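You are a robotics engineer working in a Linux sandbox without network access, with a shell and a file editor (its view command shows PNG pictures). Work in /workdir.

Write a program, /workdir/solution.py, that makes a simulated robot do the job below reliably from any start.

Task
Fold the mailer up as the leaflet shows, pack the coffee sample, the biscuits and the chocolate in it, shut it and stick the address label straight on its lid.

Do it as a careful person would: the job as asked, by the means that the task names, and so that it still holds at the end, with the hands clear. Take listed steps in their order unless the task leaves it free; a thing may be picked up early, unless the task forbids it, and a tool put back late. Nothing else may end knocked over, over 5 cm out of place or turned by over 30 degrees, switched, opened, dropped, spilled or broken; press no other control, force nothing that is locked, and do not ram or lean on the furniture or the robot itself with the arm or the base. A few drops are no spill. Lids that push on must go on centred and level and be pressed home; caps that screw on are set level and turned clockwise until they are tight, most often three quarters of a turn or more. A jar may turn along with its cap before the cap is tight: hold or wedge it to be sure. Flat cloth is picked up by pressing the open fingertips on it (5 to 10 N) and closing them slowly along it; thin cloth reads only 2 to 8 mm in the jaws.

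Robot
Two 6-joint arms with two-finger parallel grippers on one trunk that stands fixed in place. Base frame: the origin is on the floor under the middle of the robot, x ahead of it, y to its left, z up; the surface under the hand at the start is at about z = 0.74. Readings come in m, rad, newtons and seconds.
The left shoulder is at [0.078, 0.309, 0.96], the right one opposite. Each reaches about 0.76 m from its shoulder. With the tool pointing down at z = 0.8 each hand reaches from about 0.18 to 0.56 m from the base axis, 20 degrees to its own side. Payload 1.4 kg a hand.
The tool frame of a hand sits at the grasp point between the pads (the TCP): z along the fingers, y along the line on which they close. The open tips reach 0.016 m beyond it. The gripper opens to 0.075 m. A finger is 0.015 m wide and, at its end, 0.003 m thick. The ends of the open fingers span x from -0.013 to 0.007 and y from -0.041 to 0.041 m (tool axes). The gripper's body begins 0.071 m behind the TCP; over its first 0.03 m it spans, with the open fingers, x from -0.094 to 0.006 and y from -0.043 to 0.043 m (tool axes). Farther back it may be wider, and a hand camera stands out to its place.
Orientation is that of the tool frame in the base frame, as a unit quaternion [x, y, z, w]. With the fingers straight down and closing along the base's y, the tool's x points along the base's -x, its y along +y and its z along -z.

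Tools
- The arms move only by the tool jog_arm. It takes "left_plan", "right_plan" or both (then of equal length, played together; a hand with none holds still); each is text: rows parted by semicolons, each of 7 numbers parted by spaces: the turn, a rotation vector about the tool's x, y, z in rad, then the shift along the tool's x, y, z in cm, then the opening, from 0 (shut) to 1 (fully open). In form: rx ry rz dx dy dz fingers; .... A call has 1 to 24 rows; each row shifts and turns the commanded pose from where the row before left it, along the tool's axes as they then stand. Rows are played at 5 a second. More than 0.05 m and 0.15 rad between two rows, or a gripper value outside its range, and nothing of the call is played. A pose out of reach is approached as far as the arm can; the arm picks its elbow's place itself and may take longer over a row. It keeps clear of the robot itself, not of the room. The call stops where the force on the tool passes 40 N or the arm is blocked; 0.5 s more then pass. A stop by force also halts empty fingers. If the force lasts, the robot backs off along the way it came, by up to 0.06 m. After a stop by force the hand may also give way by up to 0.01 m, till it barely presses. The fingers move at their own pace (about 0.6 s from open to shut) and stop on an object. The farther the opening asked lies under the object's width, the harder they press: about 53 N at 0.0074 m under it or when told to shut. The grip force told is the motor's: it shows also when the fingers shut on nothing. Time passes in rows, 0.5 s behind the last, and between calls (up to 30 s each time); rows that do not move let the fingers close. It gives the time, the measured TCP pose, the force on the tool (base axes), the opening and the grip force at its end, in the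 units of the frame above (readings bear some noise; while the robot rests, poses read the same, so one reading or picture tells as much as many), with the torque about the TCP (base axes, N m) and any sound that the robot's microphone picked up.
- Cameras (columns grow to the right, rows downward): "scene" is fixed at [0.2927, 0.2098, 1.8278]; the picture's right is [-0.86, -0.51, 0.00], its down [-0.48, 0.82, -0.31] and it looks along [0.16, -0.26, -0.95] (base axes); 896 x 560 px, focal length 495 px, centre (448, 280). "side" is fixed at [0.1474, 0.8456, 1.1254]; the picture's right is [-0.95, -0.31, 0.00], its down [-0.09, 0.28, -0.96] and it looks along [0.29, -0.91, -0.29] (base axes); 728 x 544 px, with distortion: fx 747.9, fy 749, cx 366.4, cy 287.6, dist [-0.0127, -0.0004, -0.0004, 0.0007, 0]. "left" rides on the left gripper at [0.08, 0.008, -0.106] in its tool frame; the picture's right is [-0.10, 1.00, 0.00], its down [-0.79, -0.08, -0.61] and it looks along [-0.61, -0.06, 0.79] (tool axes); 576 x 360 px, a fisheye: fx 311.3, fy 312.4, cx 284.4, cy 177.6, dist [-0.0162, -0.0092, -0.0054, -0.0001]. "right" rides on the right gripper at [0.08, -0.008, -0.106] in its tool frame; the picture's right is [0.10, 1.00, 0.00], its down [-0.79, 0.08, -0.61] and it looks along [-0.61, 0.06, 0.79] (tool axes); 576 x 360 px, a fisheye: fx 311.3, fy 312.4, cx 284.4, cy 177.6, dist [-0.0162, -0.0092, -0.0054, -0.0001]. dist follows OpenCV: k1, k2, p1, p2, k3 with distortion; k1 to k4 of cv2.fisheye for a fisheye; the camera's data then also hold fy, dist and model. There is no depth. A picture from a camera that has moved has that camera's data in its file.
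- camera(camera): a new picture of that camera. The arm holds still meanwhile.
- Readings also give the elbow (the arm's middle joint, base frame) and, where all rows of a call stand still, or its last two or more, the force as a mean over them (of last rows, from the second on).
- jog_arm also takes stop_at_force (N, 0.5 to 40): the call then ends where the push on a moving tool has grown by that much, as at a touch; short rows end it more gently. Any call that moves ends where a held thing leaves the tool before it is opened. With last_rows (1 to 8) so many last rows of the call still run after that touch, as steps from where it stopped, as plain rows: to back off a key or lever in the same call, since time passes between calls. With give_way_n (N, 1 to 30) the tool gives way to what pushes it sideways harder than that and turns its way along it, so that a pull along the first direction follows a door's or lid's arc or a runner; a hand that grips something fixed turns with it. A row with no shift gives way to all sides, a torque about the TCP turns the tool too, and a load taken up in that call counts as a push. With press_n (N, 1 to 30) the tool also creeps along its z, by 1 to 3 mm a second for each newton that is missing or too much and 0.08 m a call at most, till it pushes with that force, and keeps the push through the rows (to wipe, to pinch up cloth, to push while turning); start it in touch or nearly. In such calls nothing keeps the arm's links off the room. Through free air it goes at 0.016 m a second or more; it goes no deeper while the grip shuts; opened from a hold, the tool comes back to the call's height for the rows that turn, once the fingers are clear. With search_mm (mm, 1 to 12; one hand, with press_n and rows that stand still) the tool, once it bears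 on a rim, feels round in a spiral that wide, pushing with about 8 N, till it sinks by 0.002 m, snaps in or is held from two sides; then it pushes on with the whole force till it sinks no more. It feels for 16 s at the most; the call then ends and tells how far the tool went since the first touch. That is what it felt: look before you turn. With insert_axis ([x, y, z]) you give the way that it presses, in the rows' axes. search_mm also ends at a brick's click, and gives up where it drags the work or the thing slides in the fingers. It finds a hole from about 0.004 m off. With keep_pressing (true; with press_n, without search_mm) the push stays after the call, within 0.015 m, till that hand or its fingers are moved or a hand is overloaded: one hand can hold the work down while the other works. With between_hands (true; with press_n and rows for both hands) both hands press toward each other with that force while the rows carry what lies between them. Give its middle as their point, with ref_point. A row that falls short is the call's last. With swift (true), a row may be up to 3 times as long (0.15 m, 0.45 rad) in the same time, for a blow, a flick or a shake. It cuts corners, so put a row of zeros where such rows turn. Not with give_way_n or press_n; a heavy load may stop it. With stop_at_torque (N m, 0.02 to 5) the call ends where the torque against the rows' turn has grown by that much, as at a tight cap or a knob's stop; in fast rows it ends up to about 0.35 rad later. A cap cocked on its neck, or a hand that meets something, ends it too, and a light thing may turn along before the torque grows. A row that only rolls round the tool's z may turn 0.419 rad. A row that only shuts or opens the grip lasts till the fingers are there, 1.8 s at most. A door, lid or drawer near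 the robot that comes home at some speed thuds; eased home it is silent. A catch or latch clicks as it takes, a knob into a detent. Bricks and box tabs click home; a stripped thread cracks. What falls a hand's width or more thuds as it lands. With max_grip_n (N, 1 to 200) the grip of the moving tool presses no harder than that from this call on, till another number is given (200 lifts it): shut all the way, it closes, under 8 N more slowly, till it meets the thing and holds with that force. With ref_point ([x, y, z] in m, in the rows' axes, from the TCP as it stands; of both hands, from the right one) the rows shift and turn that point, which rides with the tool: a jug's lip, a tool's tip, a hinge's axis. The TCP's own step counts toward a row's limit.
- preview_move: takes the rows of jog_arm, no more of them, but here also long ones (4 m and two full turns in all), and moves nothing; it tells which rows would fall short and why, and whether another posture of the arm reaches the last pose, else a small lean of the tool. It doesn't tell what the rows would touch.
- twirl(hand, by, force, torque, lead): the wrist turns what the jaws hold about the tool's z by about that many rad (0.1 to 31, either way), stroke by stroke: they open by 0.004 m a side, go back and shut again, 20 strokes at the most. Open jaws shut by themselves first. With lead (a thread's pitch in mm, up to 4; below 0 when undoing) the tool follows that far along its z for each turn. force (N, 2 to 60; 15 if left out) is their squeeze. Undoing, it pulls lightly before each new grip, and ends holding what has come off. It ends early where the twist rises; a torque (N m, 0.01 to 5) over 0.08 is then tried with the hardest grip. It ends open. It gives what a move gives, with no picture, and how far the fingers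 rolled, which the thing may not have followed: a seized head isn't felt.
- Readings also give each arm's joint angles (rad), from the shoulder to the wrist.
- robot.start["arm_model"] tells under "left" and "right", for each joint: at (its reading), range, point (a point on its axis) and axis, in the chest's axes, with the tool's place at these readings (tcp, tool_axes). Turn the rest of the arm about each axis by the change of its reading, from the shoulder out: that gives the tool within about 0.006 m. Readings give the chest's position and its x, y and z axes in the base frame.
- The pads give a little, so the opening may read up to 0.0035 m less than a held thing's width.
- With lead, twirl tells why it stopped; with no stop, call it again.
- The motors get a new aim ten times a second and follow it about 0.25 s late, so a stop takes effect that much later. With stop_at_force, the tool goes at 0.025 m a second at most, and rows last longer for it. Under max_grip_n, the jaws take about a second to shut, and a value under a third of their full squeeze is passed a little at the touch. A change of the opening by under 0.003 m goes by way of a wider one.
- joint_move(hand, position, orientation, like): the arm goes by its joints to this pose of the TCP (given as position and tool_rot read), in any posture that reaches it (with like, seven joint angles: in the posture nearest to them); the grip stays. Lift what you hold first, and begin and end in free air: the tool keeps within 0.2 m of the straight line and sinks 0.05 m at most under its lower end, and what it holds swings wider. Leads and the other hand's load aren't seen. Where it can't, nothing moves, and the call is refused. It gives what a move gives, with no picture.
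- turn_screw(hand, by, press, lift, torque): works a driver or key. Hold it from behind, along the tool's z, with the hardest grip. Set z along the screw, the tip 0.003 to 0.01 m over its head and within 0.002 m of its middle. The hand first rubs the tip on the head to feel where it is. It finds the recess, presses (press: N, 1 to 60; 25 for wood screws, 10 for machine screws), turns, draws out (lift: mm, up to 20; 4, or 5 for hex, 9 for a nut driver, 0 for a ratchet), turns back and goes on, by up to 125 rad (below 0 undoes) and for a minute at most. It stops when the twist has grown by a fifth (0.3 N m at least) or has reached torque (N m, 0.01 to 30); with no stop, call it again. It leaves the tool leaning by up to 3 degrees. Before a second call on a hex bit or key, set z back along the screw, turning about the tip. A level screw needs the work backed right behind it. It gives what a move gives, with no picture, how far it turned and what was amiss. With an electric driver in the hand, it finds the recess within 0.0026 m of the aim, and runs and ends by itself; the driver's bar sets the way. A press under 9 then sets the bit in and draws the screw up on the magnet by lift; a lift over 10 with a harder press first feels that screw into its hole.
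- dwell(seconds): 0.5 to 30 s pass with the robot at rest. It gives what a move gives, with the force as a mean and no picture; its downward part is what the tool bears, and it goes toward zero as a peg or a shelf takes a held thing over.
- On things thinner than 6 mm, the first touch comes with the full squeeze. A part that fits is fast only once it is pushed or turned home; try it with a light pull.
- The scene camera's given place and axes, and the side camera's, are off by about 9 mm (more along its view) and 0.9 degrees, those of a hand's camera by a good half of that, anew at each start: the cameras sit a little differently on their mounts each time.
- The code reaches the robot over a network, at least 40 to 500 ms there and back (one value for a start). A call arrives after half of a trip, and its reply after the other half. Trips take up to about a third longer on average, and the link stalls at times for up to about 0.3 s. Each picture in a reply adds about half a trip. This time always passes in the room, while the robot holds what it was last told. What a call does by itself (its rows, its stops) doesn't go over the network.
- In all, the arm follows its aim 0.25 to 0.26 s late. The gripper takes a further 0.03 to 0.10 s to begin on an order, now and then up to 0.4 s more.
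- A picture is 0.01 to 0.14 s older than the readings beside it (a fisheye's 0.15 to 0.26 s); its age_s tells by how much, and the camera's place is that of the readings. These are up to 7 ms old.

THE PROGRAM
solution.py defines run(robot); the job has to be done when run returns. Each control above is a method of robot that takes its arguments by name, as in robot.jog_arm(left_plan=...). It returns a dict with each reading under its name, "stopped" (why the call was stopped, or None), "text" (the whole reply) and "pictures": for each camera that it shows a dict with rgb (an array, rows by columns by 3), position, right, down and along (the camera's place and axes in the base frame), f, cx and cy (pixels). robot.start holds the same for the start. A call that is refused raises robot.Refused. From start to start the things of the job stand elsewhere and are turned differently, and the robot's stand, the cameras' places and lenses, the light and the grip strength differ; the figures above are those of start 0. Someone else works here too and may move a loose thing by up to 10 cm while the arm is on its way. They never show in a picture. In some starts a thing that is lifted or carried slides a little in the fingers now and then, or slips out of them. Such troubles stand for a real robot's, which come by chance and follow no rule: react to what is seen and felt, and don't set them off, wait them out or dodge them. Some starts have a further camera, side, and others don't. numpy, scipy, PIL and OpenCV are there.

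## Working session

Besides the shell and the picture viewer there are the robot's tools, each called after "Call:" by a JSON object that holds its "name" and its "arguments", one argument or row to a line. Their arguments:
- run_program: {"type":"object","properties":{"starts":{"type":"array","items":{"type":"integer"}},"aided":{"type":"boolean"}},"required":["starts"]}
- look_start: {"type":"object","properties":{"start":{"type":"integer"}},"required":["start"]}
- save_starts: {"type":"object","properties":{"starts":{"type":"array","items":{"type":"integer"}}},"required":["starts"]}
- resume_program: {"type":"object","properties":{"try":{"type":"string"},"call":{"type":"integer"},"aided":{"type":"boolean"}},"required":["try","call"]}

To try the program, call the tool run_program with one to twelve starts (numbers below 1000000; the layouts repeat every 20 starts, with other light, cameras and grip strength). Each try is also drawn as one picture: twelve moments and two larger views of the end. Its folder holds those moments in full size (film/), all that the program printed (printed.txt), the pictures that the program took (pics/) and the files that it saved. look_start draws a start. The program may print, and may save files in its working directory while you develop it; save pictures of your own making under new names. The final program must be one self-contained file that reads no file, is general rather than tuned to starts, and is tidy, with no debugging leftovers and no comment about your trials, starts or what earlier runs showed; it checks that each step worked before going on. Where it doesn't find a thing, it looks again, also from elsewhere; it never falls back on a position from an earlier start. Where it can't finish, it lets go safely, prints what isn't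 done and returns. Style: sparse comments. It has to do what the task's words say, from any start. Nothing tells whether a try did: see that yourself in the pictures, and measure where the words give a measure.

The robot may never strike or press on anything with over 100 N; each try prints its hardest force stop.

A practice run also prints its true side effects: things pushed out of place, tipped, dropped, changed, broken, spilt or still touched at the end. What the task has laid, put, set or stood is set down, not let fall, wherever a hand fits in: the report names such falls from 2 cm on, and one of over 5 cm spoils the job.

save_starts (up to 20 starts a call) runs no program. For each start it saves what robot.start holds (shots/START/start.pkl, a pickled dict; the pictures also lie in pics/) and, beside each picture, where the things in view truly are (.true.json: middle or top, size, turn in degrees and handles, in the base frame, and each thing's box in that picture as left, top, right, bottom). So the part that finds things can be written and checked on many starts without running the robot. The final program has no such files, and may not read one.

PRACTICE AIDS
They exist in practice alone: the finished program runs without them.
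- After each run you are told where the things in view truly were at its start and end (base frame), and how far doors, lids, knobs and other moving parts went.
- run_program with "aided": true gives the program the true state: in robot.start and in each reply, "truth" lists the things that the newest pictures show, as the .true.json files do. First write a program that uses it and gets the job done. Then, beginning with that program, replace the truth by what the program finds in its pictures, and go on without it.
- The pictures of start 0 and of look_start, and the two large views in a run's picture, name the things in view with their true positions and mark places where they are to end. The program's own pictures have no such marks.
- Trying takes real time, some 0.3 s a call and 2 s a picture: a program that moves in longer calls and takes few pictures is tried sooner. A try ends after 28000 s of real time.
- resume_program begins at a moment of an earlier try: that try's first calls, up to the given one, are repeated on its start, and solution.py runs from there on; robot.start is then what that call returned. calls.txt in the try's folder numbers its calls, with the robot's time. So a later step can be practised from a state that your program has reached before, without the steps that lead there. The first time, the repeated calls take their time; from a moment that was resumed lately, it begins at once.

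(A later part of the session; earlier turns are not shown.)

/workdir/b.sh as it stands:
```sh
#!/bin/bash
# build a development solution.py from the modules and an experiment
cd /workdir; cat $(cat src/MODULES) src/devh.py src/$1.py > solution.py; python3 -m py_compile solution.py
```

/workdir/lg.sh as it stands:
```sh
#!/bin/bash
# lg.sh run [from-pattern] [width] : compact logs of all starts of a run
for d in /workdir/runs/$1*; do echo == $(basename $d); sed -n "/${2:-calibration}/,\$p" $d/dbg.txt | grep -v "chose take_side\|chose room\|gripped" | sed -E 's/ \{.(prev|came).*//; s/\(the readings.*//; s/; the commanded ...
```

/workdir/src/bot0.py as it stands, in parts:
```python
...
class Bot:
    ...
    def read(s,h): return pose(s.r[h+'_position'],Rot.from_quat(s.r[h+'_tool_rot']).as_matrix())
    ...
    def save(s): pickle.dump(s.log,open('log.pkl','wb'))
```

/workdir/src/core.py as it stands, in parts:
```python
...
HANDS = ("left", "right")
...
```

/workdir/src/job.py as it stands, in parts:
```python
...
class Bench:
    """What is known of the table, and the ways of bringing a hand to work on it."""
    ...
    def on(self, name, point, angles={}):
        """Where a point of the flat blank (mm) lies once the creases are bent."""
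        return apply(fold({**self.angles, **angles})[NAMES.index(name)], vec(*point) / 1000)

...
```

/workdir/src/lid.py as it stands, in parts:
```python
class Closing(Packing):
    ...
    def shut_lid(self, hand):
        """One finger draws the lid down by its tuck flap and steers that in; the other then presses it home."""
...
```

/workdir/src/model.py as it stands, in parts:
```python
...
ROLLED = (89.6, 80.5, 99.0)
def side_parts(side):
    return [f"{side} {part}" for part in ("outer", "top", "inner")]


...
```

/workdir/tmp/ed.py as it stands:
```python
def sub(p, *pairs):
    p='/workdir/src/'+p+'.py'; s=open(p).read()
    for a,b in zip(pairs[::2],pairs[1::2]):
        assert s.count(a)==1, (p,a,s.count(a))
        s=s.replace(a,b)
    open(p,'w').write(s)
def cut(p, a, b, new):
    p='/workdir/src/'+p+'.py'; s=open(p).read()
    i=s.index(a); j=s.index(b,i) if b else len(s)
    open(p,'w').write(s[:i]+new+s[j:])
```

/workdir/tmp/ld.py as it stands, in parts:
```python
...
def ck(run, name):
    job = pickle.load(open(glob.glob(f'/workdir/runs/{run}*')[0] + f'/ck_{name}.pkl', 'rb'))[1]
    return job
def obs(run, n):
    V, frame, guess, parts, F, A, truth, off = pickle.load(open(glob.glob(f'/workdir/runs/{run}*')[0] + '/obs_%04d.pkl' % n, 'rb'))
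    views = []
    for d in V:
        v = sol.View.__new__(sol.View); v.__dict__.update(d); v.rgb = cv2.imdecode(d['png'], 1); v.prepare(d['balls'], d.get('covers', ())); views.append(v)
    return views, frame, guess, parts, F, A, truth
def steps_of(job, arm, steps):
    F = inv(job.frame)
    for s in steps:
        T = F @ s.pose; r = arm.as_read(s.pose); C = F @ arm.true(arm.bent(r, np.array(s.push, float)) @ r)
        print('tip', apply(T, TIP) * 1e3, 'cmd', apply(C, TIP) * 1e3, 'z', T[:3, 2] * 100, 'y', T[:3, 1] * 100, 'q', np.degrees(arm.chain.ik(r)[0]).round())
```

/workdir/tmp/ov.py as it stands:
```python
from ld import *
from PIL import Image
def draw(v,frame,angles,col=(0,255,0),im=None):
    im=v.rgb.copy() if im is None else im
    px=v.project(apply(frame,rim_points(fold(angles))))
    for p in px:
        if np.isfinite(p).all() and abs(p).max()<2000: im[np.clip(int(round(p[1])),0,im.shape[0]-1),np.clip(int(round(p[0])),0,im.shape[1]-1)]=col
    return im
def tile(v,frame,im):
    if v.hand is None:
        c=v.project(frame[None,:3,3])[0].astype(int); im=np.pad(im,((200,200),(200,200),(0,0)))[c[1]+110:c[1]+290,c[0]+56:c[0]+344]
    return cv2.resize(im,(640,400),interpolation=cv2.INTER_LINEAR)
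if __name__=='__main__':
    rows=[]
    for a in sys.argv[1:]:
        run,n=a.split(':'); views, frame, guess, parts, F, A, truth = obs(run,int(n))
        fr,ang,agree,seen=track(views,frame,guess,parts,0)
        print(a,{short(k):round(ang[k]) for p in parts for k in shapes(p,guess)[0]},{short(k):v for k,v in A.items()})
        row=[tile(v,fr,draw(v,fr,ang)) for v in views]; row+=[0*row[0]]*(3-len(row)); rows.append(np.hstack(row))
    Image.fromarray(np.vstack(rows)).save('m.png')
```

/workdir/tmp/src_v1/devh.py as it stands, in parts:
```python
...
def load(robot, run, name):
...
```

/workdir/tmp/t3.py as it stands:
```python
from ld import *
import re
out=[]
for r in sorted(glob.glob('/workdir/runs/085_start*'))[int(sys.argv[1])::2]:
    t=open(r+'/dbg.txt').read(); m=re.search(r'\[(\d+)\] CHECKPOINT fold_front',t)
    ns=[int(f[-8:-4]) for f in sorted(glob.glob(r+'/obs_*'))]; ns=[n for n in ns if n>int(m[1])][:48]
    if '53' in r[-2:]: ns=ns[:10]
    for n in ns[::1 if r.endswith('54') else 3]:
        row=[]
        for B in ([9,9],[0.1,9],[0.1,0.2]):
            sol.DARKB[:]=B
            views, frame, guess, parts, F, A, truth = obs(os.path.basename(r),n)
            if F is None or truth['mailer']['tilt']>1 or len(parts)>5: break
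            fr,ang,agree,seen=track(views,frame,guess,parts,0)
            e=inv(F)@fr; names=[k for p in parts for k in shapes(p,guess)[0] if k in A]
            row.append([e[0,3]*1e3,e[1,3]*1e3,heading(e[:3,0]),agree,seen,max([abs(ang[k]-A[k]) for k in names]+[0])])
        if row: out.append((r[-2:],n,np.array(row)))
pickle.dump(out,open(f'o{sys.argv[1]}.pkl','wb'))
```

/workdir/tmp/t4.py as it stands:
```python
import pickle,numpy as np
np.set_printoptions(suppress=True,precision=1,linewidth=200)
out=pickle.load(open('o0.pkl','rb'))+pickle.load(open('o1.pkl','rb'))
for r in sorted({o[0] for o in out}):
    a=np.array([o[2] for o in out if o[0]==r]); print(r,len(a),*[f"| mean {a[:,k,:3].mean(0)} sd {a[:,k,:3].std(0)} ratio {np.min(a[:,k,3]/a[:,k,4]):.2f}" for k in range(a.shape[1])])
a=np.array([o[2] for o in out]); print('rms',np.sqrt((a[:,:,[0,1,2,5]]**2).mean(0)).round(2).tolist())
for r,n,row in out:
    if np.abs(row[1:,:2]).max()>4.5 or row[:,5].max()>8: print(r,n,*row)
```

View /workdir/tmp/m.png

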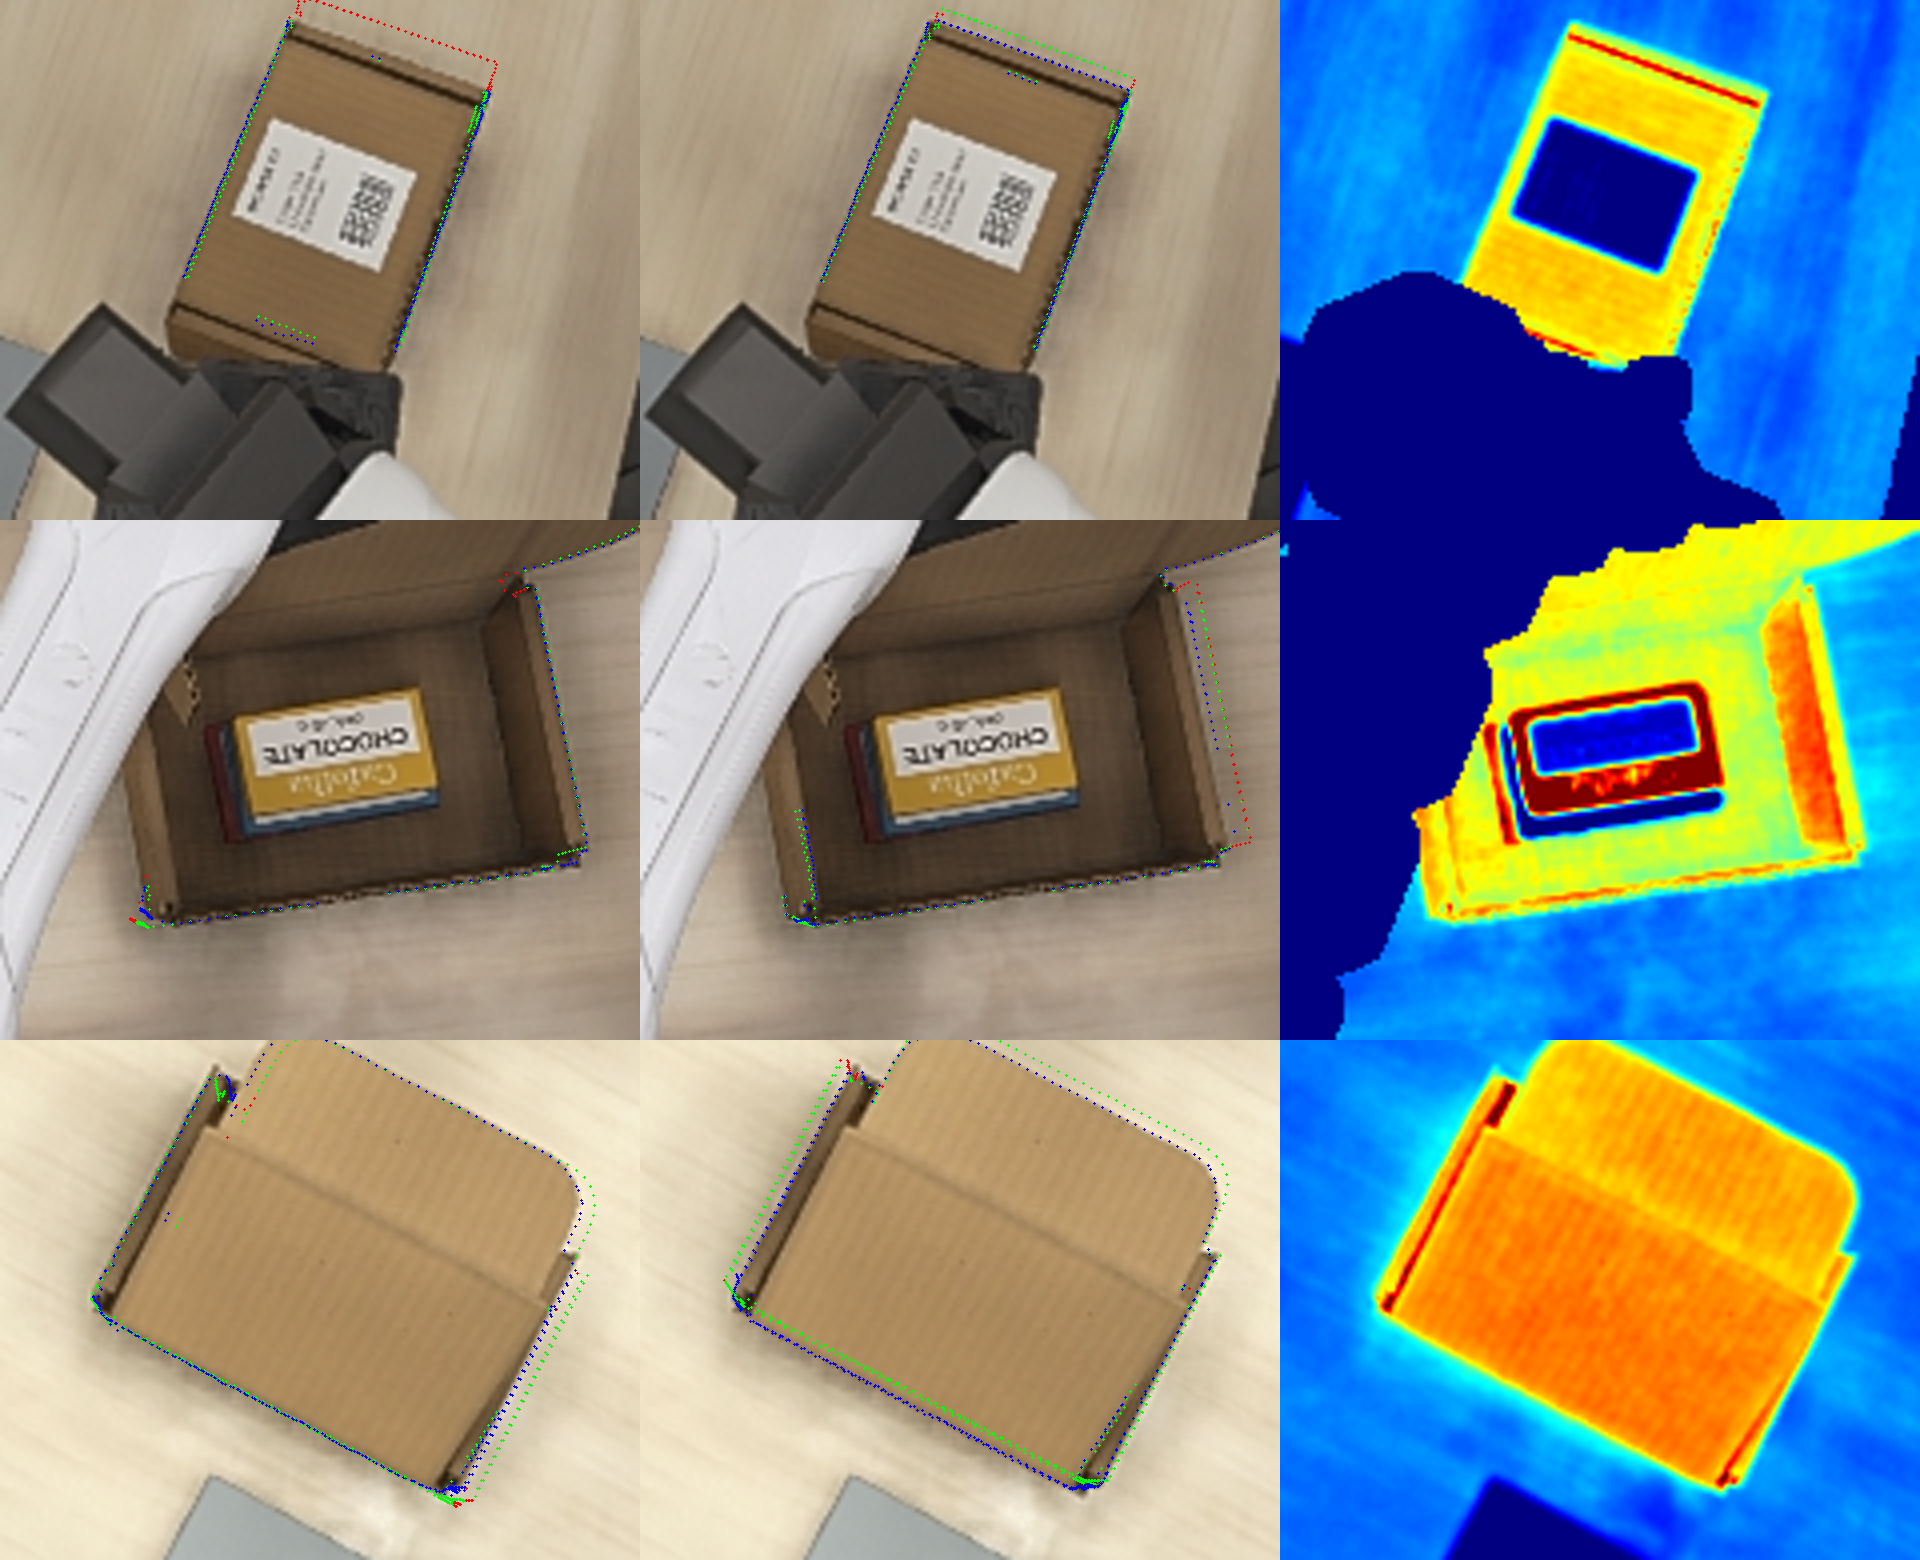

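```bash
cd /workdir; grep -n "ROLLED\|def shut_at" -A1 src/model.py; python3 - <<'E'
import sys; sys.path.insert(0,'/workdir/tmp')
from ed import sub, cut
sub('fold','''        self.angles.update({f"{side} front ear": 90.0, f"{side} back ear": 90.0})
''','''        self.angles.update(zip((*side_parts(side), f"{side} front ear", f"{side} back ear"), (*ROLLED, 90, 90)))
''')
E
./b.sh x2; cd tmp; python3 - <<'E'
s=open('t3.py').read()
s=s.replace("            fr,ang","            for sd in HANDS:\n                if guess[sd+' inner']>85 and sd not in parts: guess.update(zip(side_parts(sd),ROLLED))\n            fr,ang").replace("[0.1,9],[0.1,0.2]","[0.1,0.2]")
open('t3.py','w').write(s)
E
(python3 t3.py 0 & python3 t3.py 1; wait); sed -i 's/>4.5/>4/' t4.py; python3 t4.py
```

```text
11:ROLLED = (89.6, 80.5, 99.0)
12-
--
22:def shut_at(back):
23-    """The angles of the shut lid, which stays level as the back wall leans."""
40 15 | mean [-0.2 -0.2  0.4] sd [2.8 1.4 1.3] ratio 0.62 | mean [0.5 0.5 0.6] sd [0.7 1.2 0.4] ratio 0.63
42 15 | mean [ 0.  -0.5  0.4] sd [1.7 1.2 0.3] ratio 0.68 | mean [ 0.4 -0.7  0.4] sd [1.3 1.  0.4] ratio 0.72
45 16 | mean [ 1.8 -0.9 -0.8] sd [1.8 0.8 0.4] ratio 0.68 | mean [ 1.6 -1.2 -0.9] sd [0.7 0.9 0.4] ratio 0.74
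47 16 | mean [-0.3 -0.  -0.4] sd [1.  0.7 0.4] ratio 0.71 | mean [-0.3 -0.1 -0.4] sd [1.2 0.7 0.3] ratio 0.79
48 16 | mean [ 1.6 -0.3 -0.4] sd [3.3 1.1 0.2] ratio 0.68 | mean [ 1.8 -0.5 -0.4] sd [1.  0.5 0.4] ratio 0.67
51 16 | mean [ 1.2 -0.1 -0.2] sd [1.8 0.5 0.4] ratio 0.63 | mean [ 1.3 -0.1 -0.2] sd [1.4 0.6 0.4] ratio 0.68
52 13 | mean [2.4 0.2 0.1] sd [2.1 0.8 0.2] ratio 0.56 | mean [2.  0.2 0. ] sd [1.5 0.7 0.4] ratio 0.61
53 4 | mean [-0.6  0.2 -0. ] sd [0.6 0.4 0.5] ratio 0.77 | mean [-0.1  0.2  0. ] sd [0.5 0.4 0.4] ratio 0.79
54 45 | mean [ 4.3  0.6 -0.3] sd [2.3 2.7 0.8] ratio 0.46 | mean [ 3.8 -0.2 -0.3] sd [2.2 0.7 0.4] ratio 0.60
56 16 | mean [ 1.1  0.6 -0. ] sd [2.2 0.6 0.5] ratio 0.63 | mean [1.5 0.4 0. ] sd [0.8 0.5 0.4] ratio 0.72
58 16 | mean [ 1.7  0.4 -0.2] sd [0.5 0.7 0.3] ratio 0.75 | mean [ 1.6  0.2 -0.2] sd [0.3 0.5 0.2] ratio 0.81
59 16 | mean [ 0.1  1.  -0.9] sd [1.2 0.7 0.8] ratio 0.52 | mean [-0.   1.  -0.7] sd [2.3 0.7 0.3] ratio 0.59
rms [[3.07, 1.6, 0.78, 7.53], [2.58, 0.93, 0.59, 2.39]]
48 1470 [  1.    3.5  -0.1 385.  456.   20.1] [  1.3  -0.8  -0.6 600.  693.    5.7]
52 1107 [  6.6   2.4  -0.1 357.  625.    0. ] [  5.7   1.3  -0.5 550.  845.    0. ]
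54 512 [   2.5   -0.7   -0.3  639.  1055.    12.2] [   2.5   -0.7   -0.2  723.  1175.    12.1]
54 544 [ -5.    0.1   1.2 401.  626.    2.1] [ -5.1   1.3   1.1 489.  747.    1.1]
54 659 [  3.8  -0.2  -0.3 716.  826.    0. ] [   4.2   -0.1   -0.3  927.  1039.     0. ]
54 701 [  4.4   2.4  -0.8 488.  688.    2.6] [  4.5   1.2  -0.8 700.  915.    2.7]
54 746 [  4.    0.8  -0.8 379.  530.    0. ] [  4.1   0.8  -0.7 573.  720.    0. ]
54 758 [  4.2   4.3  -0.5 148.  233.    0. ] [  4.1   0.3  -0.5 210.  311.    0. ]
54 787 [  4.1   0.2  -0.3 537.  721.    0. ] [   4.1   -0.    -0.2  831.  1019.     0. ]
54 823 [  4.1   0.1  -0.4 394.  578.    0. ] [  4.1  -0.   -0.3 591.  777.    0. ]
54 837 [  4.1  16.5  -0.4 134.  289.    0. ] [  4.1  -0.7  -0.3 205.  344.    0. ]
54 855 [  4.9   2.5  -0.3 326.  416.    0. ] [  4.2  -0.4  -0.3 534.  678.    0. ]
54 872 [  4.6  -0.1  -0.2 489.  635.    0. ] [  4.3  -0.5   0.1 748.  936.    0. ]
54 903 [  4.4  -0.4  -0.3 358.  498.    0. ] [  4.4  -0.7   0.1 517.  691.    0. ]
54 916 [  4.8   2.3  -0.2 175.  250.    0. ] [  4.7  -1.   -0.1 217.  321.    0. ]
54 943 [  4.3   0.2  -0.3 576.  723.    0. ] [   4.2    0.    -0.2  868.  1020.     0. ]
54 957 [  7.7   0.6   1.9 153.  269.    0. ] [  4.3  -0.2  -0.4 378.  512.    0. ]
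54 1027 [  5.    0.4  -1.1 244.  306.    0. ] [  4.3   0.4  -0.2 327.  460.    0. ]
54 1152 [  5.8  -1.2  -0.2 667.  755.    3.4] [   5.5   -1.    -0.3 1060.  1238.     2.9]
54 1161 [  5.6  -0.8   0.4 151.  193.    0. ] [  4.7  -0.3   0.3 229.  286.    0. ]
54 1204 [  5.7  -0.8  -0.6 647.  729.    2.8] [   5.7   -0.6   -0.5  978.  1057.     2.9]
54 1208 [  6.   -0.8  -0.3 561.  663.    0. ] [  6.   -0.8  -0.5 742.  849.    0. ]
54 1210 [  5.8  -0.8  -0.4 569.  663.    3.2] [  5.7  -0.9  -0.5 742.  850.    2.9]
54 1225 [  6.1  -1.5  -0.4 391.  444.    0. ] [  6.1  -1.5  -0.4 391.  444.    0. ]
54 1263 [  7.6  -0.7   0.  579.  669.    3.9] [   6.5   -0.6   -0.   963.  1067.     3.9]
54 1267 [  7.4  -0.7   0.5 549.  643.    0. ] [  7.1  -0.6  -0.  765.  894.    0. ]
54 1269 [  7.1  -0.7   0.5 549.  643.    2.8] [  6.4  -0.6  -0.1 781.  891.    2.5]
54 1278 [  6.8  -1.    0.1 557.  598.    0. ] [  6.6  -1.1  -0.1 689.  773.    0. ]
54 1280 [  6.6  -1.    0.  553.  592.    4.2] [  6.5  -1.1  -0.2 696.  777.    3.6]
54 1293 [  6.8  -1.7   0.  349.  380.    0. ] [  6.6  -1.6  -0.1 386.  441.    0. ]
42 962 [ -1.2   1.4   0.3 144.  211.    6.8] [ -0.4   0.3   0.2 385.  515.   10.4]
47 1152 [  0.8  -0.   -1.3 181.  256.  100.2] [ -0.4   0.1  -1.2 574.  650.    1.2]
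47 1266 [ -3.    0.4  -0.5 525.  605.    0. ] [  -4.4    0.6   -0.5  901.  1084.     0. ]
51 560 [ -0.3  -1.4  -0.  442.  702.    9.3] [  0.9  -1.5  -0.4 582.  857.    8.7]
51 982 [  4.6  -0.7   0.6 218.  253.    0. ] [  4.5  -0.9   0.6 247.  285.    0. ]
51 1030 [  4.9  -0.8   0.5 214.  234.    0. ] [  4.9  -1.    0.6 242.  266.    0. ]
53 681 [ -1.3   0.   -0.7 479.  616.   11.4] [ -0.2   0.1  -0.4 600.  759.   10.3]
59 508 [ -1.5  -0.8  -0.5 520.  676.   10.2] [ -0.3  -0.9  -0.6 675.  863.   10.2]
59 1093 [ -0.2   1.3  -3.8 197.  381.    0. ] [ -8.4   1.2  -0.2 202.  342.    0. ]
```

```bash
cd /workdir; python3 - <<'E'
import sys; sys.path.insert(0,'/workdir/tmp')
from ed import sub, cut
sub('see','DARKB = [0.1, 9]\n','','DARKB[bool(self.hand)]','(0.2 if self.hand else 0.1)')
E
./b.sh x2; ./lg.sh 085_start54 "CHECKPOINT bend_tuck" 170 | head -24; for s in 40 42 45 47 48 51 52 56 58 59; do grep -h "probe \(held\|bent\|in\|home\)" runs/085_start$s/dbg.txt | sed 's/.*probe//' | tr '\n' ' '; echo; done; ls runs/085_start54/pics | awk -F_ '$1>1155 && $1<1200' | tr '\n' ' '
```

```text
== 085_start54
[1098] CHECKPOINT bend_tuck_left t=1081 real=2769 pics=205
[1101] see (0.340 -0.040 0) err [1.3 1.6] -0.5 495/670 lid=-5/-1 tuck=53/51
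[1101] chose shut_lid 0 left lack 0.0
[1112] see (0.342 -0.039 -1) err [3.3 2.6] -1.9 133/172
[1129] probe held [-3.2 -2.6] lid=35 tuck=89
[1133] probe bent [-3.1 -4.6] lid=29 tuck=115
[1137] probe in [-3.1 -5.6] lid=44 tuck=115
[1140] probe home [-8.1 -5.8] lid=20 tuck=80
[1152] see (0.379 0.083 4) err [6.2 -0.6] -0.3 601/735 lid=14/17 tuck=62/63 back=86
[1152] chose shut_lid 0 left lack 0.0
[1161] see (0.380 0.090 5) err [6.5 6.1] -0.1 150/163
[1181] probe held [-7. -5.6] lid=66 tuck=84
[1185] probe bent [-2.8 -3.8] lid=70 tuck=90 front=90
[1189] probe in [0.2 -4.] lid=79 tuck=78
[1192] probe home [0.2 -3.] lid=91 tuck=41
[1204] see (0.385 0.094 1) err [6.1 6.9] -0.4 532/747 lid=54/56 tuck=50/55 back=86
[1208] see (0.385 0.086 1) err [6.1 -1.3] -0.4 492/656 front=97/91
[1208] card above 0.39 3296
[1210] see (0.385 0.086 1) err [5.9 -1.3] -0.4 497/655 lid=54/56 tuck=51/55 front=97/91
[1212] chose shut_lid 0 left lack 0.0
[1225] see (0.385 0.085 1) err [6.1 -1.6] -0.5 367/444 front=97/91
[1238] probe held [-6.1 0.7] lid=77 tuck=67
[1242] probe bent [-1.1 3.7] lid=80 tuck=73 front=91
 held [-1.5 -0.2] lid=38 tuck=84  bent [-0.5 -0.3] lid=52 tuck=112 front=87  in [ 1.5 -0.3] lid=64 tuck=110  home [ 1.5 -0.3] lid=99 tuck=80 
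 held [-0.  -1.4] lid=48 tuck=86  bent [ 5.  -1.4] lid=60 tuck=112 front=88  in [ 6.  -1.4] lid=75 tuck=114  home [ 6.  -1.4] lid=98 tuck=80 
 held [-0.5 -0.6] lid=37 tuck=84  bent [ 0.5 -0.5] lid=51 tuck=110 front=86  in [ 0.5 -0.5] lid=69 tuck=114  home [ 0.5 -0.5] lid=99 tuck=80 
 held [6.5 3.1] lid=44 tuck=76  bent [6.5 3.1] lid=60 tuck=98 front=85  in [6.5 3.1] lid=76 tuck=102  home [4.5 3.2] lid=98 tuck=80 
 held [-2.9  0.6] lid=41 tuck=82  bent [-1.9 -0.4] lid=56 tuck=107 front=88  in [-1.9 -0.4] lid=74 tuck=113  home [-0.9 -0.5] lid=99 tuck=80 
 held [ 3.1 -0.8] lid=40 tuck=85  bent [ 3.1 -0.8] lid=54 tuck=110 front=89  in [ 3.1 -0.8] lid=72 tuck=114  home [ 3.1 -0.8] lid=99 tuck=80 
 held [11.8 -0.3] lid=49 tuck=64  bent [11.8 -0.3] lid=65 tuck=86 front=84  in [11.8 -0.3] lid=76 tuck=91  home [9.7 0.6] lid=99 tuck=80 
 held [-0.7 -0.5] lid=46 tuck=77  bent [ 5.3 -0.8] lid=63 tuck=98 front=87  in [ 6.3 -0.9] lid=79 tuck=99  home [ 3.3 -0.7] lid=98 tuck=80 
 held [-5.  -0.1] lid=45 tuck=83  bent [-5.  -1.1] lid=58 tuck=111 front=86  in [-4.  -1.1] lid=76 tuck=114  home [-4.  -0.1] lid=98 tuck=81 
 held [-4.1 -2. ] lid=46 tuck=87  bent [ 4.9 -2.5] lid=59 tuck=106 front=86  in [ 4.9 -2.5] lid=76 tuck=111  home [ 4.9 -2.5] lid=98 tuck=80 
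1163_scene.json 1163_scene.png 1167_scene.json 1167_scene.png 1171_scene.json 1171_scene.png 1174_scene.json 1174_scene.png 1184_scene.json 1184_scene.png 1185_left.json 1185_left.png 1186_right.json 1186_right.png 1194_scene.json 1194_scene.png 1195_left.json 1195_left.png 
```

```bash
cd /workdir; python3 - <<'E'
from PIL import Image
ims=[Image.open(f'runs/085_start54/pics/{n}_scene.png') for n in (1163,1167,1171,1174)]
import json,numpy as np
j=json.load(open('runs/085_start54/pics/1163_scene.json'))
d=np.array([0.34,-0.04,0.8])-j['position']; x=j['cx']+j['f']*d@j['right']/(d@j['along']); y=j['cy']+j['f']*d@j['down']/(d@j['along'])
W=Image.new('RGB',(1600,1200))
for k,im in enumerate(ims): W.paste(im.crop((int(x-100),int(y-75),int(x+100),int(y+75))).resize((800,600),Image.BICUBIC),(k%2*800,k//2*600))
W.save('tmp/m.png')
E
```

```text
(no output)
```

View /workdir/tmp/m.png

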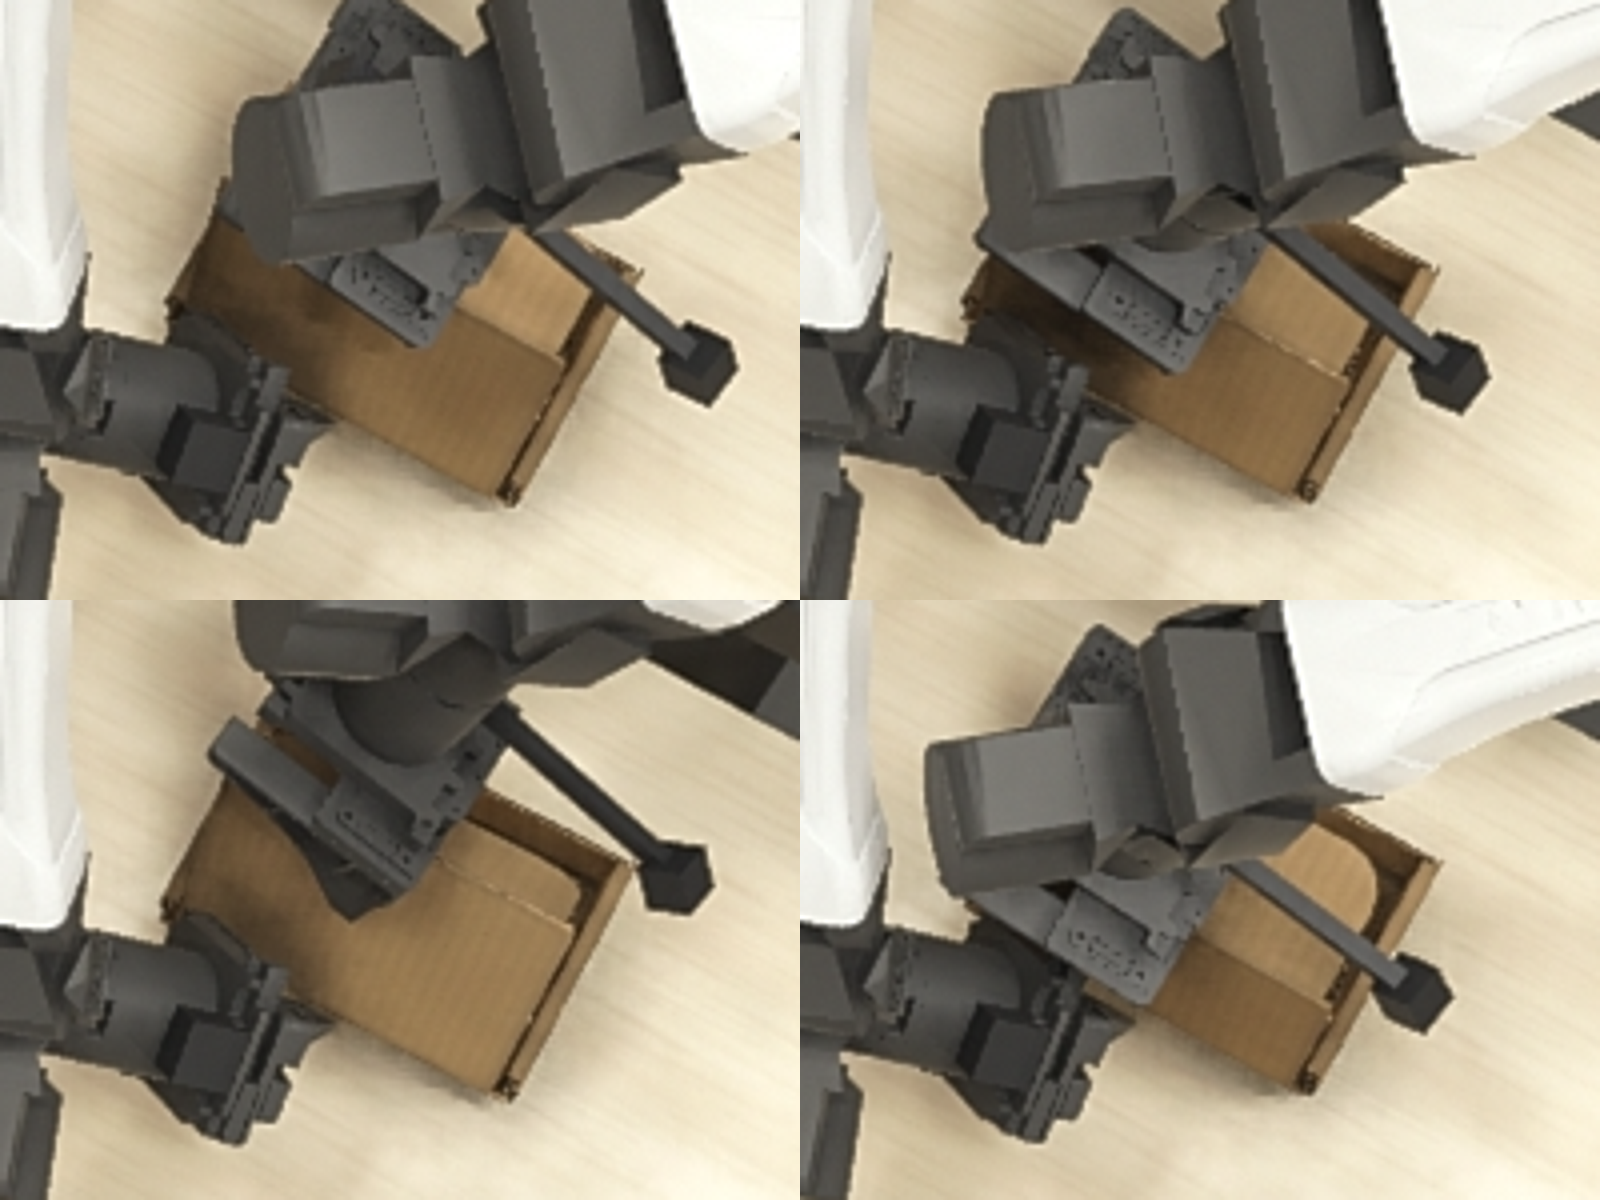

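```bash
cd /workdir/tmp; sed -n '1160,1175p' ../runs/085_start54/calls.txt | cut -c1-260; cat > t5.py <<'E'
from ld import *
job=ck('085_start54','bend_tuck_left'); views, frame, guess, parts, F, A, truth = obs('085_start54',1112)
job.frame,job.angles=frame,dict(guess); print({k:round(guess[k]) for k in ('back','lid','tuck','front')},A)
ap=Bench.approach
def approach(self,arm,ch,*a,**k):
    st=ap(self,arm,ch,*a,**k); steps_of(self,arm,st); print([{k:round(v) for k,v in t.angles.items()} for t in self.planned[1:]]); raise SystemExit
Bench.approach=approach
for l,t in ((35,89),(29,115),(44,115),(20,80)):
    an=dict(back=83.5,lid=l,tuck=t); print(l,t,job.on('tuck',(243.5,0,0),an)*1e3,job.on('tuck',(306,0,0),an)*1e3)
job.shut_lid('left')
E
python3 t5.py | cut -c1-150; sed -n '/^class Arm/,/^class Rig/p' ../src/rig.py
```

```text
1160 1149.5 s camera
1161 1149.9 s camera
1162 1150.5 s preview_move
1163 1151.3 s jog_arm
1164 1152.2 s jog_arm
1165 1152.3 s preview_move
1166 1153.2 s jog_arm
1167 1154.1 s jog_arm
1168 1155.0 s jog_arm
1169 1155.3 s preview_move
1170 1159.1 s jog_arm
1171 1159.4 s preview_move
1172 1164.3 s jog_arm
1173 1165.2 s jog_arm
1174 1165.3 s preview_move
1175 1166.2 s jog_arm
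{'back': 85, 'lid': -5, 'tuck': 53, 'front': 97} {'tuck': 50.7, 'lid': -1.1, 'left wing': 98.8, 'right wing': 94.0, 'back': 83.3, 'left top': 80.1, 'r
35 89 [ 11.7   0.  170. ] [-43.5   0.  140.7]
29 115 [ 22.3   0.  175.1] [-19.5   0.  128.7]
44 115 [ -3.2   0.  160.2] [-31.6   0.  104.5]
20 80 [ 39.2   0.  180.8] [-23.1   0.  176.5]
tip [ 90.1  -4.6 225. ] cmd [ 90.1  -4.6 225. ] z [  0.  -64.3 -76.6] y [100.   0.   0.] q [ 35.  33.  65.  53.  59. -49.]
tip [ 41.   -4.8 208. ] cmd [ 39.7  -4.1 206.4] z [  0.  -59.9 -80. ] y [100.   0.   0.] q [ 40.  25.  81.  45.  64. -45.]
tip [  7.2  -5.2 182.2] cmd [  5.9  -3.4 179.1] z [  0.  -49.9 -86.7] y [100.   0.   0.] q [ 45.  24.  86.  45.  71. -42.]
tip [-15.   -5.5 146.9] cmd [-13.5  -2.7 143. ] z [  3.2 -39.1 -92. ] y [99.9  0.   3.5] q [ 51.  25.  91.  41.  78. -39.]
tip [-11.7  -5.6 122.7] cmd [ -2.4  -3.4 120.5] z [  3.3 -34.6 -93.7] y [99.9  0.   3.5] q [ 51.  29.  90.  40.  80. -39.]
tip [ -6.8  -5.7 107.5] cmd [  9.2  -5.6 109.4] z [  6.7 -30.1 -95.1] y [99.8  0.   7. ] q [ 52.  31.  90.  39.  84. -39.]
tip [-12.1  -5.8  90.3] cmd [ 4.2 -7.  95.6] z [ 20.2 -23.1 -95.2] y [97.8  0.  20.8] q [ 57.  31.  95.  32.  94. -36.]
tip [-16.8  -5.8  81. ] cmd [-1.4 -7.  87.8] z [ 31.7 -23.1 -92. ] y [94.6  0.  32.6] q [ 60.  29. 103.  23. 100. -35.]
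tip [-4.8 -5.8 78.3] cmd [-16.6   2.4  66. ] z [ 23.5 -23.1 -94.4] y [97.   0.  24.2] q [ 57.  32.  97.  28.  95. -37.]
tip [-12.5  -5.8  79.2] cmd [-22.8   2.   67.9] z [ 15.2 -23.1 -96.1] y [98.8  0.  15.6] q [ 56.  33.  94.  33.  91. -37.]
tip [-21.4  -5.8  79.8] cmd [-29.6   1.3  69.7] z [  5.1 -23.1 -97.2] y [99.9  0.   5.2] q [ 54.  35.  90.  39.  86. -37.]
tip [-29.8  -5.8  80.7] cmd [-36.5   2.   68.6] z [ -8.5 -23.1 -96.9] y [99.6  0.  -8.7] q [ 53.  38.  84.  47.  79. -37.]
tip [-29.8  -5.8  76.6] cmd [-36.4   8.2  53.5] z [-13.5 -23.1 -96.4] y [ 99.    0.  -13.9] q [ 52.  41.  81.  49.  77. -38.]
tip [-29.2  -5.8 156.9] cmd [-29.2  -5.8 156.9] z [  0.  -23.1 -97.3] y [100.   0.   0.] q [ 54.  31.  78.  57.  83. -36.]
[{'lid': -5, 'tuck': 53}, {'lid': 12, 'tuck': 59}, {'lid': 27, 'tuck': 67}, {'lid': 42, 'tuck': 79}, {'lid': 48, 'tuck': 100}, {'lid': 54, 'tuck': 114
class Arm:
    def __init__(self, name, start):
        self.name, self.side = name, SIDES[name]
        self.chain = Chain(start["arm_model"][name], np.array(start["chest position"]))
        self.cal, self.load = np.zeros(len(CAL_SIGMA)), np.zeros((0, 4))
        self.holding = self.leaving = None
        self.take(start)
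        self.grip = min(1.0, self.width / OPEN)
        self.rebase()

    def take(self, reply):
        self.read = pose(reply[self.name + "_position"], Rot.from_quat(reply[self.name + "_tool_rot"]).as_matrix())
        self.q = self.chain.ik(self.read)[0]
        self.width = reply[self.name + "_grip_width"]
        self.force = np.array(reply[self.name + "_force"])

    def rebase(self, sent=None):
        self.sent, self.aim, self.lead, self.push = self.read if sent is None else sent, self.read, np.zeros(6), np.zeros(3)

    def error(self, q, cal=None):
        """The motion that takes the tool from where it is read to where it is."""
        cal = self.cal if cal is None else cal
        T, pts, axes = self.chain.frames(q)
        masses = np.array([(pts[1] + pts[2]) / 2, (pts[2] + pts[3]) / 2, pts[3], apply(T, (-0.04, 0, -0.11))])
        lever = masses[None] - pts[:, None]
        torque = 9.81 * (lever[..., 0] * axes[:, None, 1] - lever[..., 1] * axes[:, None, 0])
        load = (torque * vec(1.4, 1.0, 0.5, 1.0) * (np.arange(6)[:, None] <= vec(1, 2, 3, 5))).sum(1)
        flex = FLEX + np.r_[0, 0, 0, cal[18:20], 0]
        base = pose(pts[0]) @ twist(cal[6:12]) @ pose(-pts[0])
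        return base @ self.chain.fk(q + cal[:6] + flex * load) @ inv(T)

    def true(self, read):
        return self.error(self.chain.ik(read)[0]) @ read

    def as_read(self, goal):
        read = goal
        for _ in range(4):
            read = inv(self.error(self.chain.ik(read)[0])) @ goal
        return read

    @property
    def pose(self):
        return self.true(self.read)

    @property
    def goal(self):
        return self.true(self.aim)

    @property
    def tip(self):
        return apply(self.pose, TIP)

    @contextlib.contextmanager
    def carrying(self, balls):
        self.load = balls
        try:
            yield
        finally:
            self.load = balls[:0]

    def room(self, goal):
        return self.chain.ik(self.as_read(goal))[1]

    def bent(self, aim, push, lead=0):
        """The motion from a pose as read to the command that pushes there, with the joints led on by their friction."""
        q = self.chain.ik(aim)[0]
        T, points, axes = self.chain.frames(q)
        return self.chain.fk(q + lead + np.cross(axes, apply(T, TIP) - points) @ push / STIFFNESS) @ inv(T)

    def row(self, aim, lead, grip):
        self.aim, self.lead, self.grip = aim, lead, grip
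        return self.bent(aim, self.push, lead) @ aim, grip


def plans(arms, rows):
    """The arguments of a call for rows that hold a commanded pose and an opening for each arm."""
    out = {}
    for arm, column in zip(arms, zip(*rows)):
        poses = [arm.sent] + [T for T, _ in column]
        steps = [inv(A) @ B for A, B in zip(poses, poses[1:])]
        numbers = [[*rotvec(T[:3, :3]), *T[:3, 3] * 100, grip] for T, (_, grip) in zip(steps, column)]
        out[arm.name + "_plan"] = ";".join(" ".join("%.5f" % x for x in row) for row in numbers)
    return out


class Rig:
```

```bash
cd /workdir; python3 - <<'E'
import sys; sys.path.insert(0,'/workdir/tmp')
from ed import sub, cut
sub('lid','tuck, lean, 0.058, force))','tuck, lean, 0.058 if tuck < 110 else 0.053, force))',
'61, 114, 12, 0.058, 3), on("tuck", 284, 2, 69, 110, 19, 0.058, 3)]','61, 114, 12, 0.053, 3), on("tuck", 284, 2, 69, 110, 19, 0.056, 3)]')
E
./b.sh x2; ./lg.sh 085_start53 "CHECKPOINT fold_front" 190 | head -32; cd tmp; python3 ov.py 085_start53:681 085_start53:$(ls ../runs/085_start53/obs_* | sed 's/.*obs_0*//;s/.pkl//' | awk '$1>681' | head -1)
```

```text
== 085_start53
[474] CHECKPOINT fold_front_right t=587 real=1103 pics=87
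[475] chose fold_side 1 (0.375 -0.040 16) right lack 0.2
[496] see (0.376 -0.042 17) err [-0.5 -0.3] 0.6 583/647 back=89/89 Router=0 Rtop=-0 Rinner=0
[536] see (0.383 -0.044 21) err [-0.6 -0.5] 0.3 431/612 back=88/88 Router=45 Rtop=49/33 Rinner=9/9 Lbear=96/87
[546] seat 0 r tip [10.1 -137.2 3.] miss [-5. -46. -9.9] w 0.1 f [2. -8. 10.]
[554] STOPPED stopped in row 6 (right hand): the force on the tool passed its limit at 40 N
[554] MISHAP the right wall is not locked a move ended early: stopped in row 6 (right hand): the force on the tool passed its limit at 40 N
[563] see (0.369 -0.016 9) err [0.3 0.1] -0.1 450/587 Router=26 Rtop=55 Rinner=15 floor=-1 back=87/89 Lbear=96/103
[575] see (0.367 -0.020 9) err [0. -0.4] 0.2 1247/1432 floor=0 back=43 Rtop=55/61
[611] see (0.373 -0.045 16) err [-0.6 -0.4] 0.6 752/954 floor=0 back=41/42
[637] see (0.374 -0.050 16) err [-0.8 0.3] 0.2 665/794 back=88/89 Router=22 Rtop=55 Rinner=17
[681] see (0.384 -0.052 20) err [-1.3 -0.5] -0.7 479/616 back=88/89 Router=28 Rtop=46 Rinner=21/10 Lbear=96/86
[684] see (0.384 -0.053 20) err [-1.2 -0.5] -0.7 512/648 Router=24 Rtop=49 Rinner=23/10 Lbear=96/86
[688] see (0.384 -0.053 20) err [-0.7 -0.6] -0.5 506/654 back=88/89 Router=24 Rtop=50 Rinner=22/10 Lbear=96/86
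[730] see (0.390 -0.053 23) err [-0.9 -0.3] 0.2 498/670 back=85/85 Router=31 Rtop=43 Rinner=19/10 Lbear=96/84
[733] see (0.390 -0.053 23) err [-1. -0.3] 0.2 530/700 Router=28 Rtop=45 Rinner=20/10 Lbear=96/84
[747] see (0.387 -0.053 21) err [-0.9 0.5] 0.0 1212/1495 floor=1 back=43 Rinner=20/10 Rtop=45/61 Router=28/23
[759] see (0.387 -0.053 21) err [-0.7 0.6] -0.1 470/563 Lbear=96/84
[781] see (0.378 -0.045 17) err [-0.3 0.3] 0.3 727/975 floor=-1 back=41/43
[805] see (0.379 -0.049 16) err [0.5 0.9] -0.2 663/779 back=87/88 Router=22 Rtop=50 Rinner=22 Lbear=96/91 tilt 1
[848] see (0.381 -0.050 17) err [0.9 0.2] 0.3 456/635 back=86/87 Router=22 Rtop=0 Rinner=-0/10
[851] see (0.381 -0.050 17) err [0.8 -0.] 0.3 458/635 Router=23 Rtop=0 Rinner=-0/10
[855] see (0.380 -0.050 17) err [0.6 -0.1] 0.2 454/635 back=86/87 Router=23 Rtop=0 Rinner=-0/10
[885] see (0.381 -0.050 17) err [0. -0.2] 0.4 447/640 back=85/86 Router=22 Rtop=0 Rinner=-0/10
[888] see (0.381 -0.050 17) err [0. -0.3] 0.4 452/643 Router=23 Rtop=0 Rinner=-0/10
[892] see (0.381 -0.050 17) err [0.1 -0.1] 0.4 455/645 back=85/86 Router=23 Rtop=0 Rinner=-0/10
[930] see (0.388 -0.051 21) err [-0.5 -0.2] 0.5 494/667 back=85/87 Router=10 Rtop=0 Rinner=0/10 Lbear=96/86
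[933] see (0.388 -0.051 21) err [-0.4 -0.2] 0.5 491/666 Router=10 Rtop=0 Rinner=0/10 Lbear=96/86
[933] STAGE FAILED the right wall is not locked (a move ended early: stopped in row 6 (right hand): the force on the tool passed its limit at 40 N
[947] see (0.383 -0.051 20) err [-0. 1.2] 0.2 1232/1494 back=44 lid=-3 front=92/92 Louter=-3 Ltop=4/0 Linner=3/-0 Router=5/10 Rtop=0/60 Rinner=0/10 tuck=1 Lfear=90 Lbear=88 Rfear=-1/88 Rbear
[947] chose fold_side 1 (0.383 -0.051 20) right lack 0.2
085_start53:681 {'back': 88, 'Router': 27, 'Rtop': 48, 'Rinner': 20} {'Lbear': 85.8, 'Lfear': 87.6, 'Louter': 0.6, 'Ltop': 0.0, 'Lwing': 0.1, 'Rwing': -1.3, 'back': 88.9, 'Rinner': 9.6, 'front': 92.2, 'Linner': 0.0}
085_start53:684 {'Router': 25, 'Rtop': 49, 'Rinner': 22} {'Lbear': 85.8, 'Lfear': 87.6, 'Louter': 0.6, 'Ltop': 0.0, 'Lwing': 0.1, 'Rwing': -1.3, 'back': 88.9, 'Rinner': 9.6, 'front': 92.2, 'Linner': 0.0}
```

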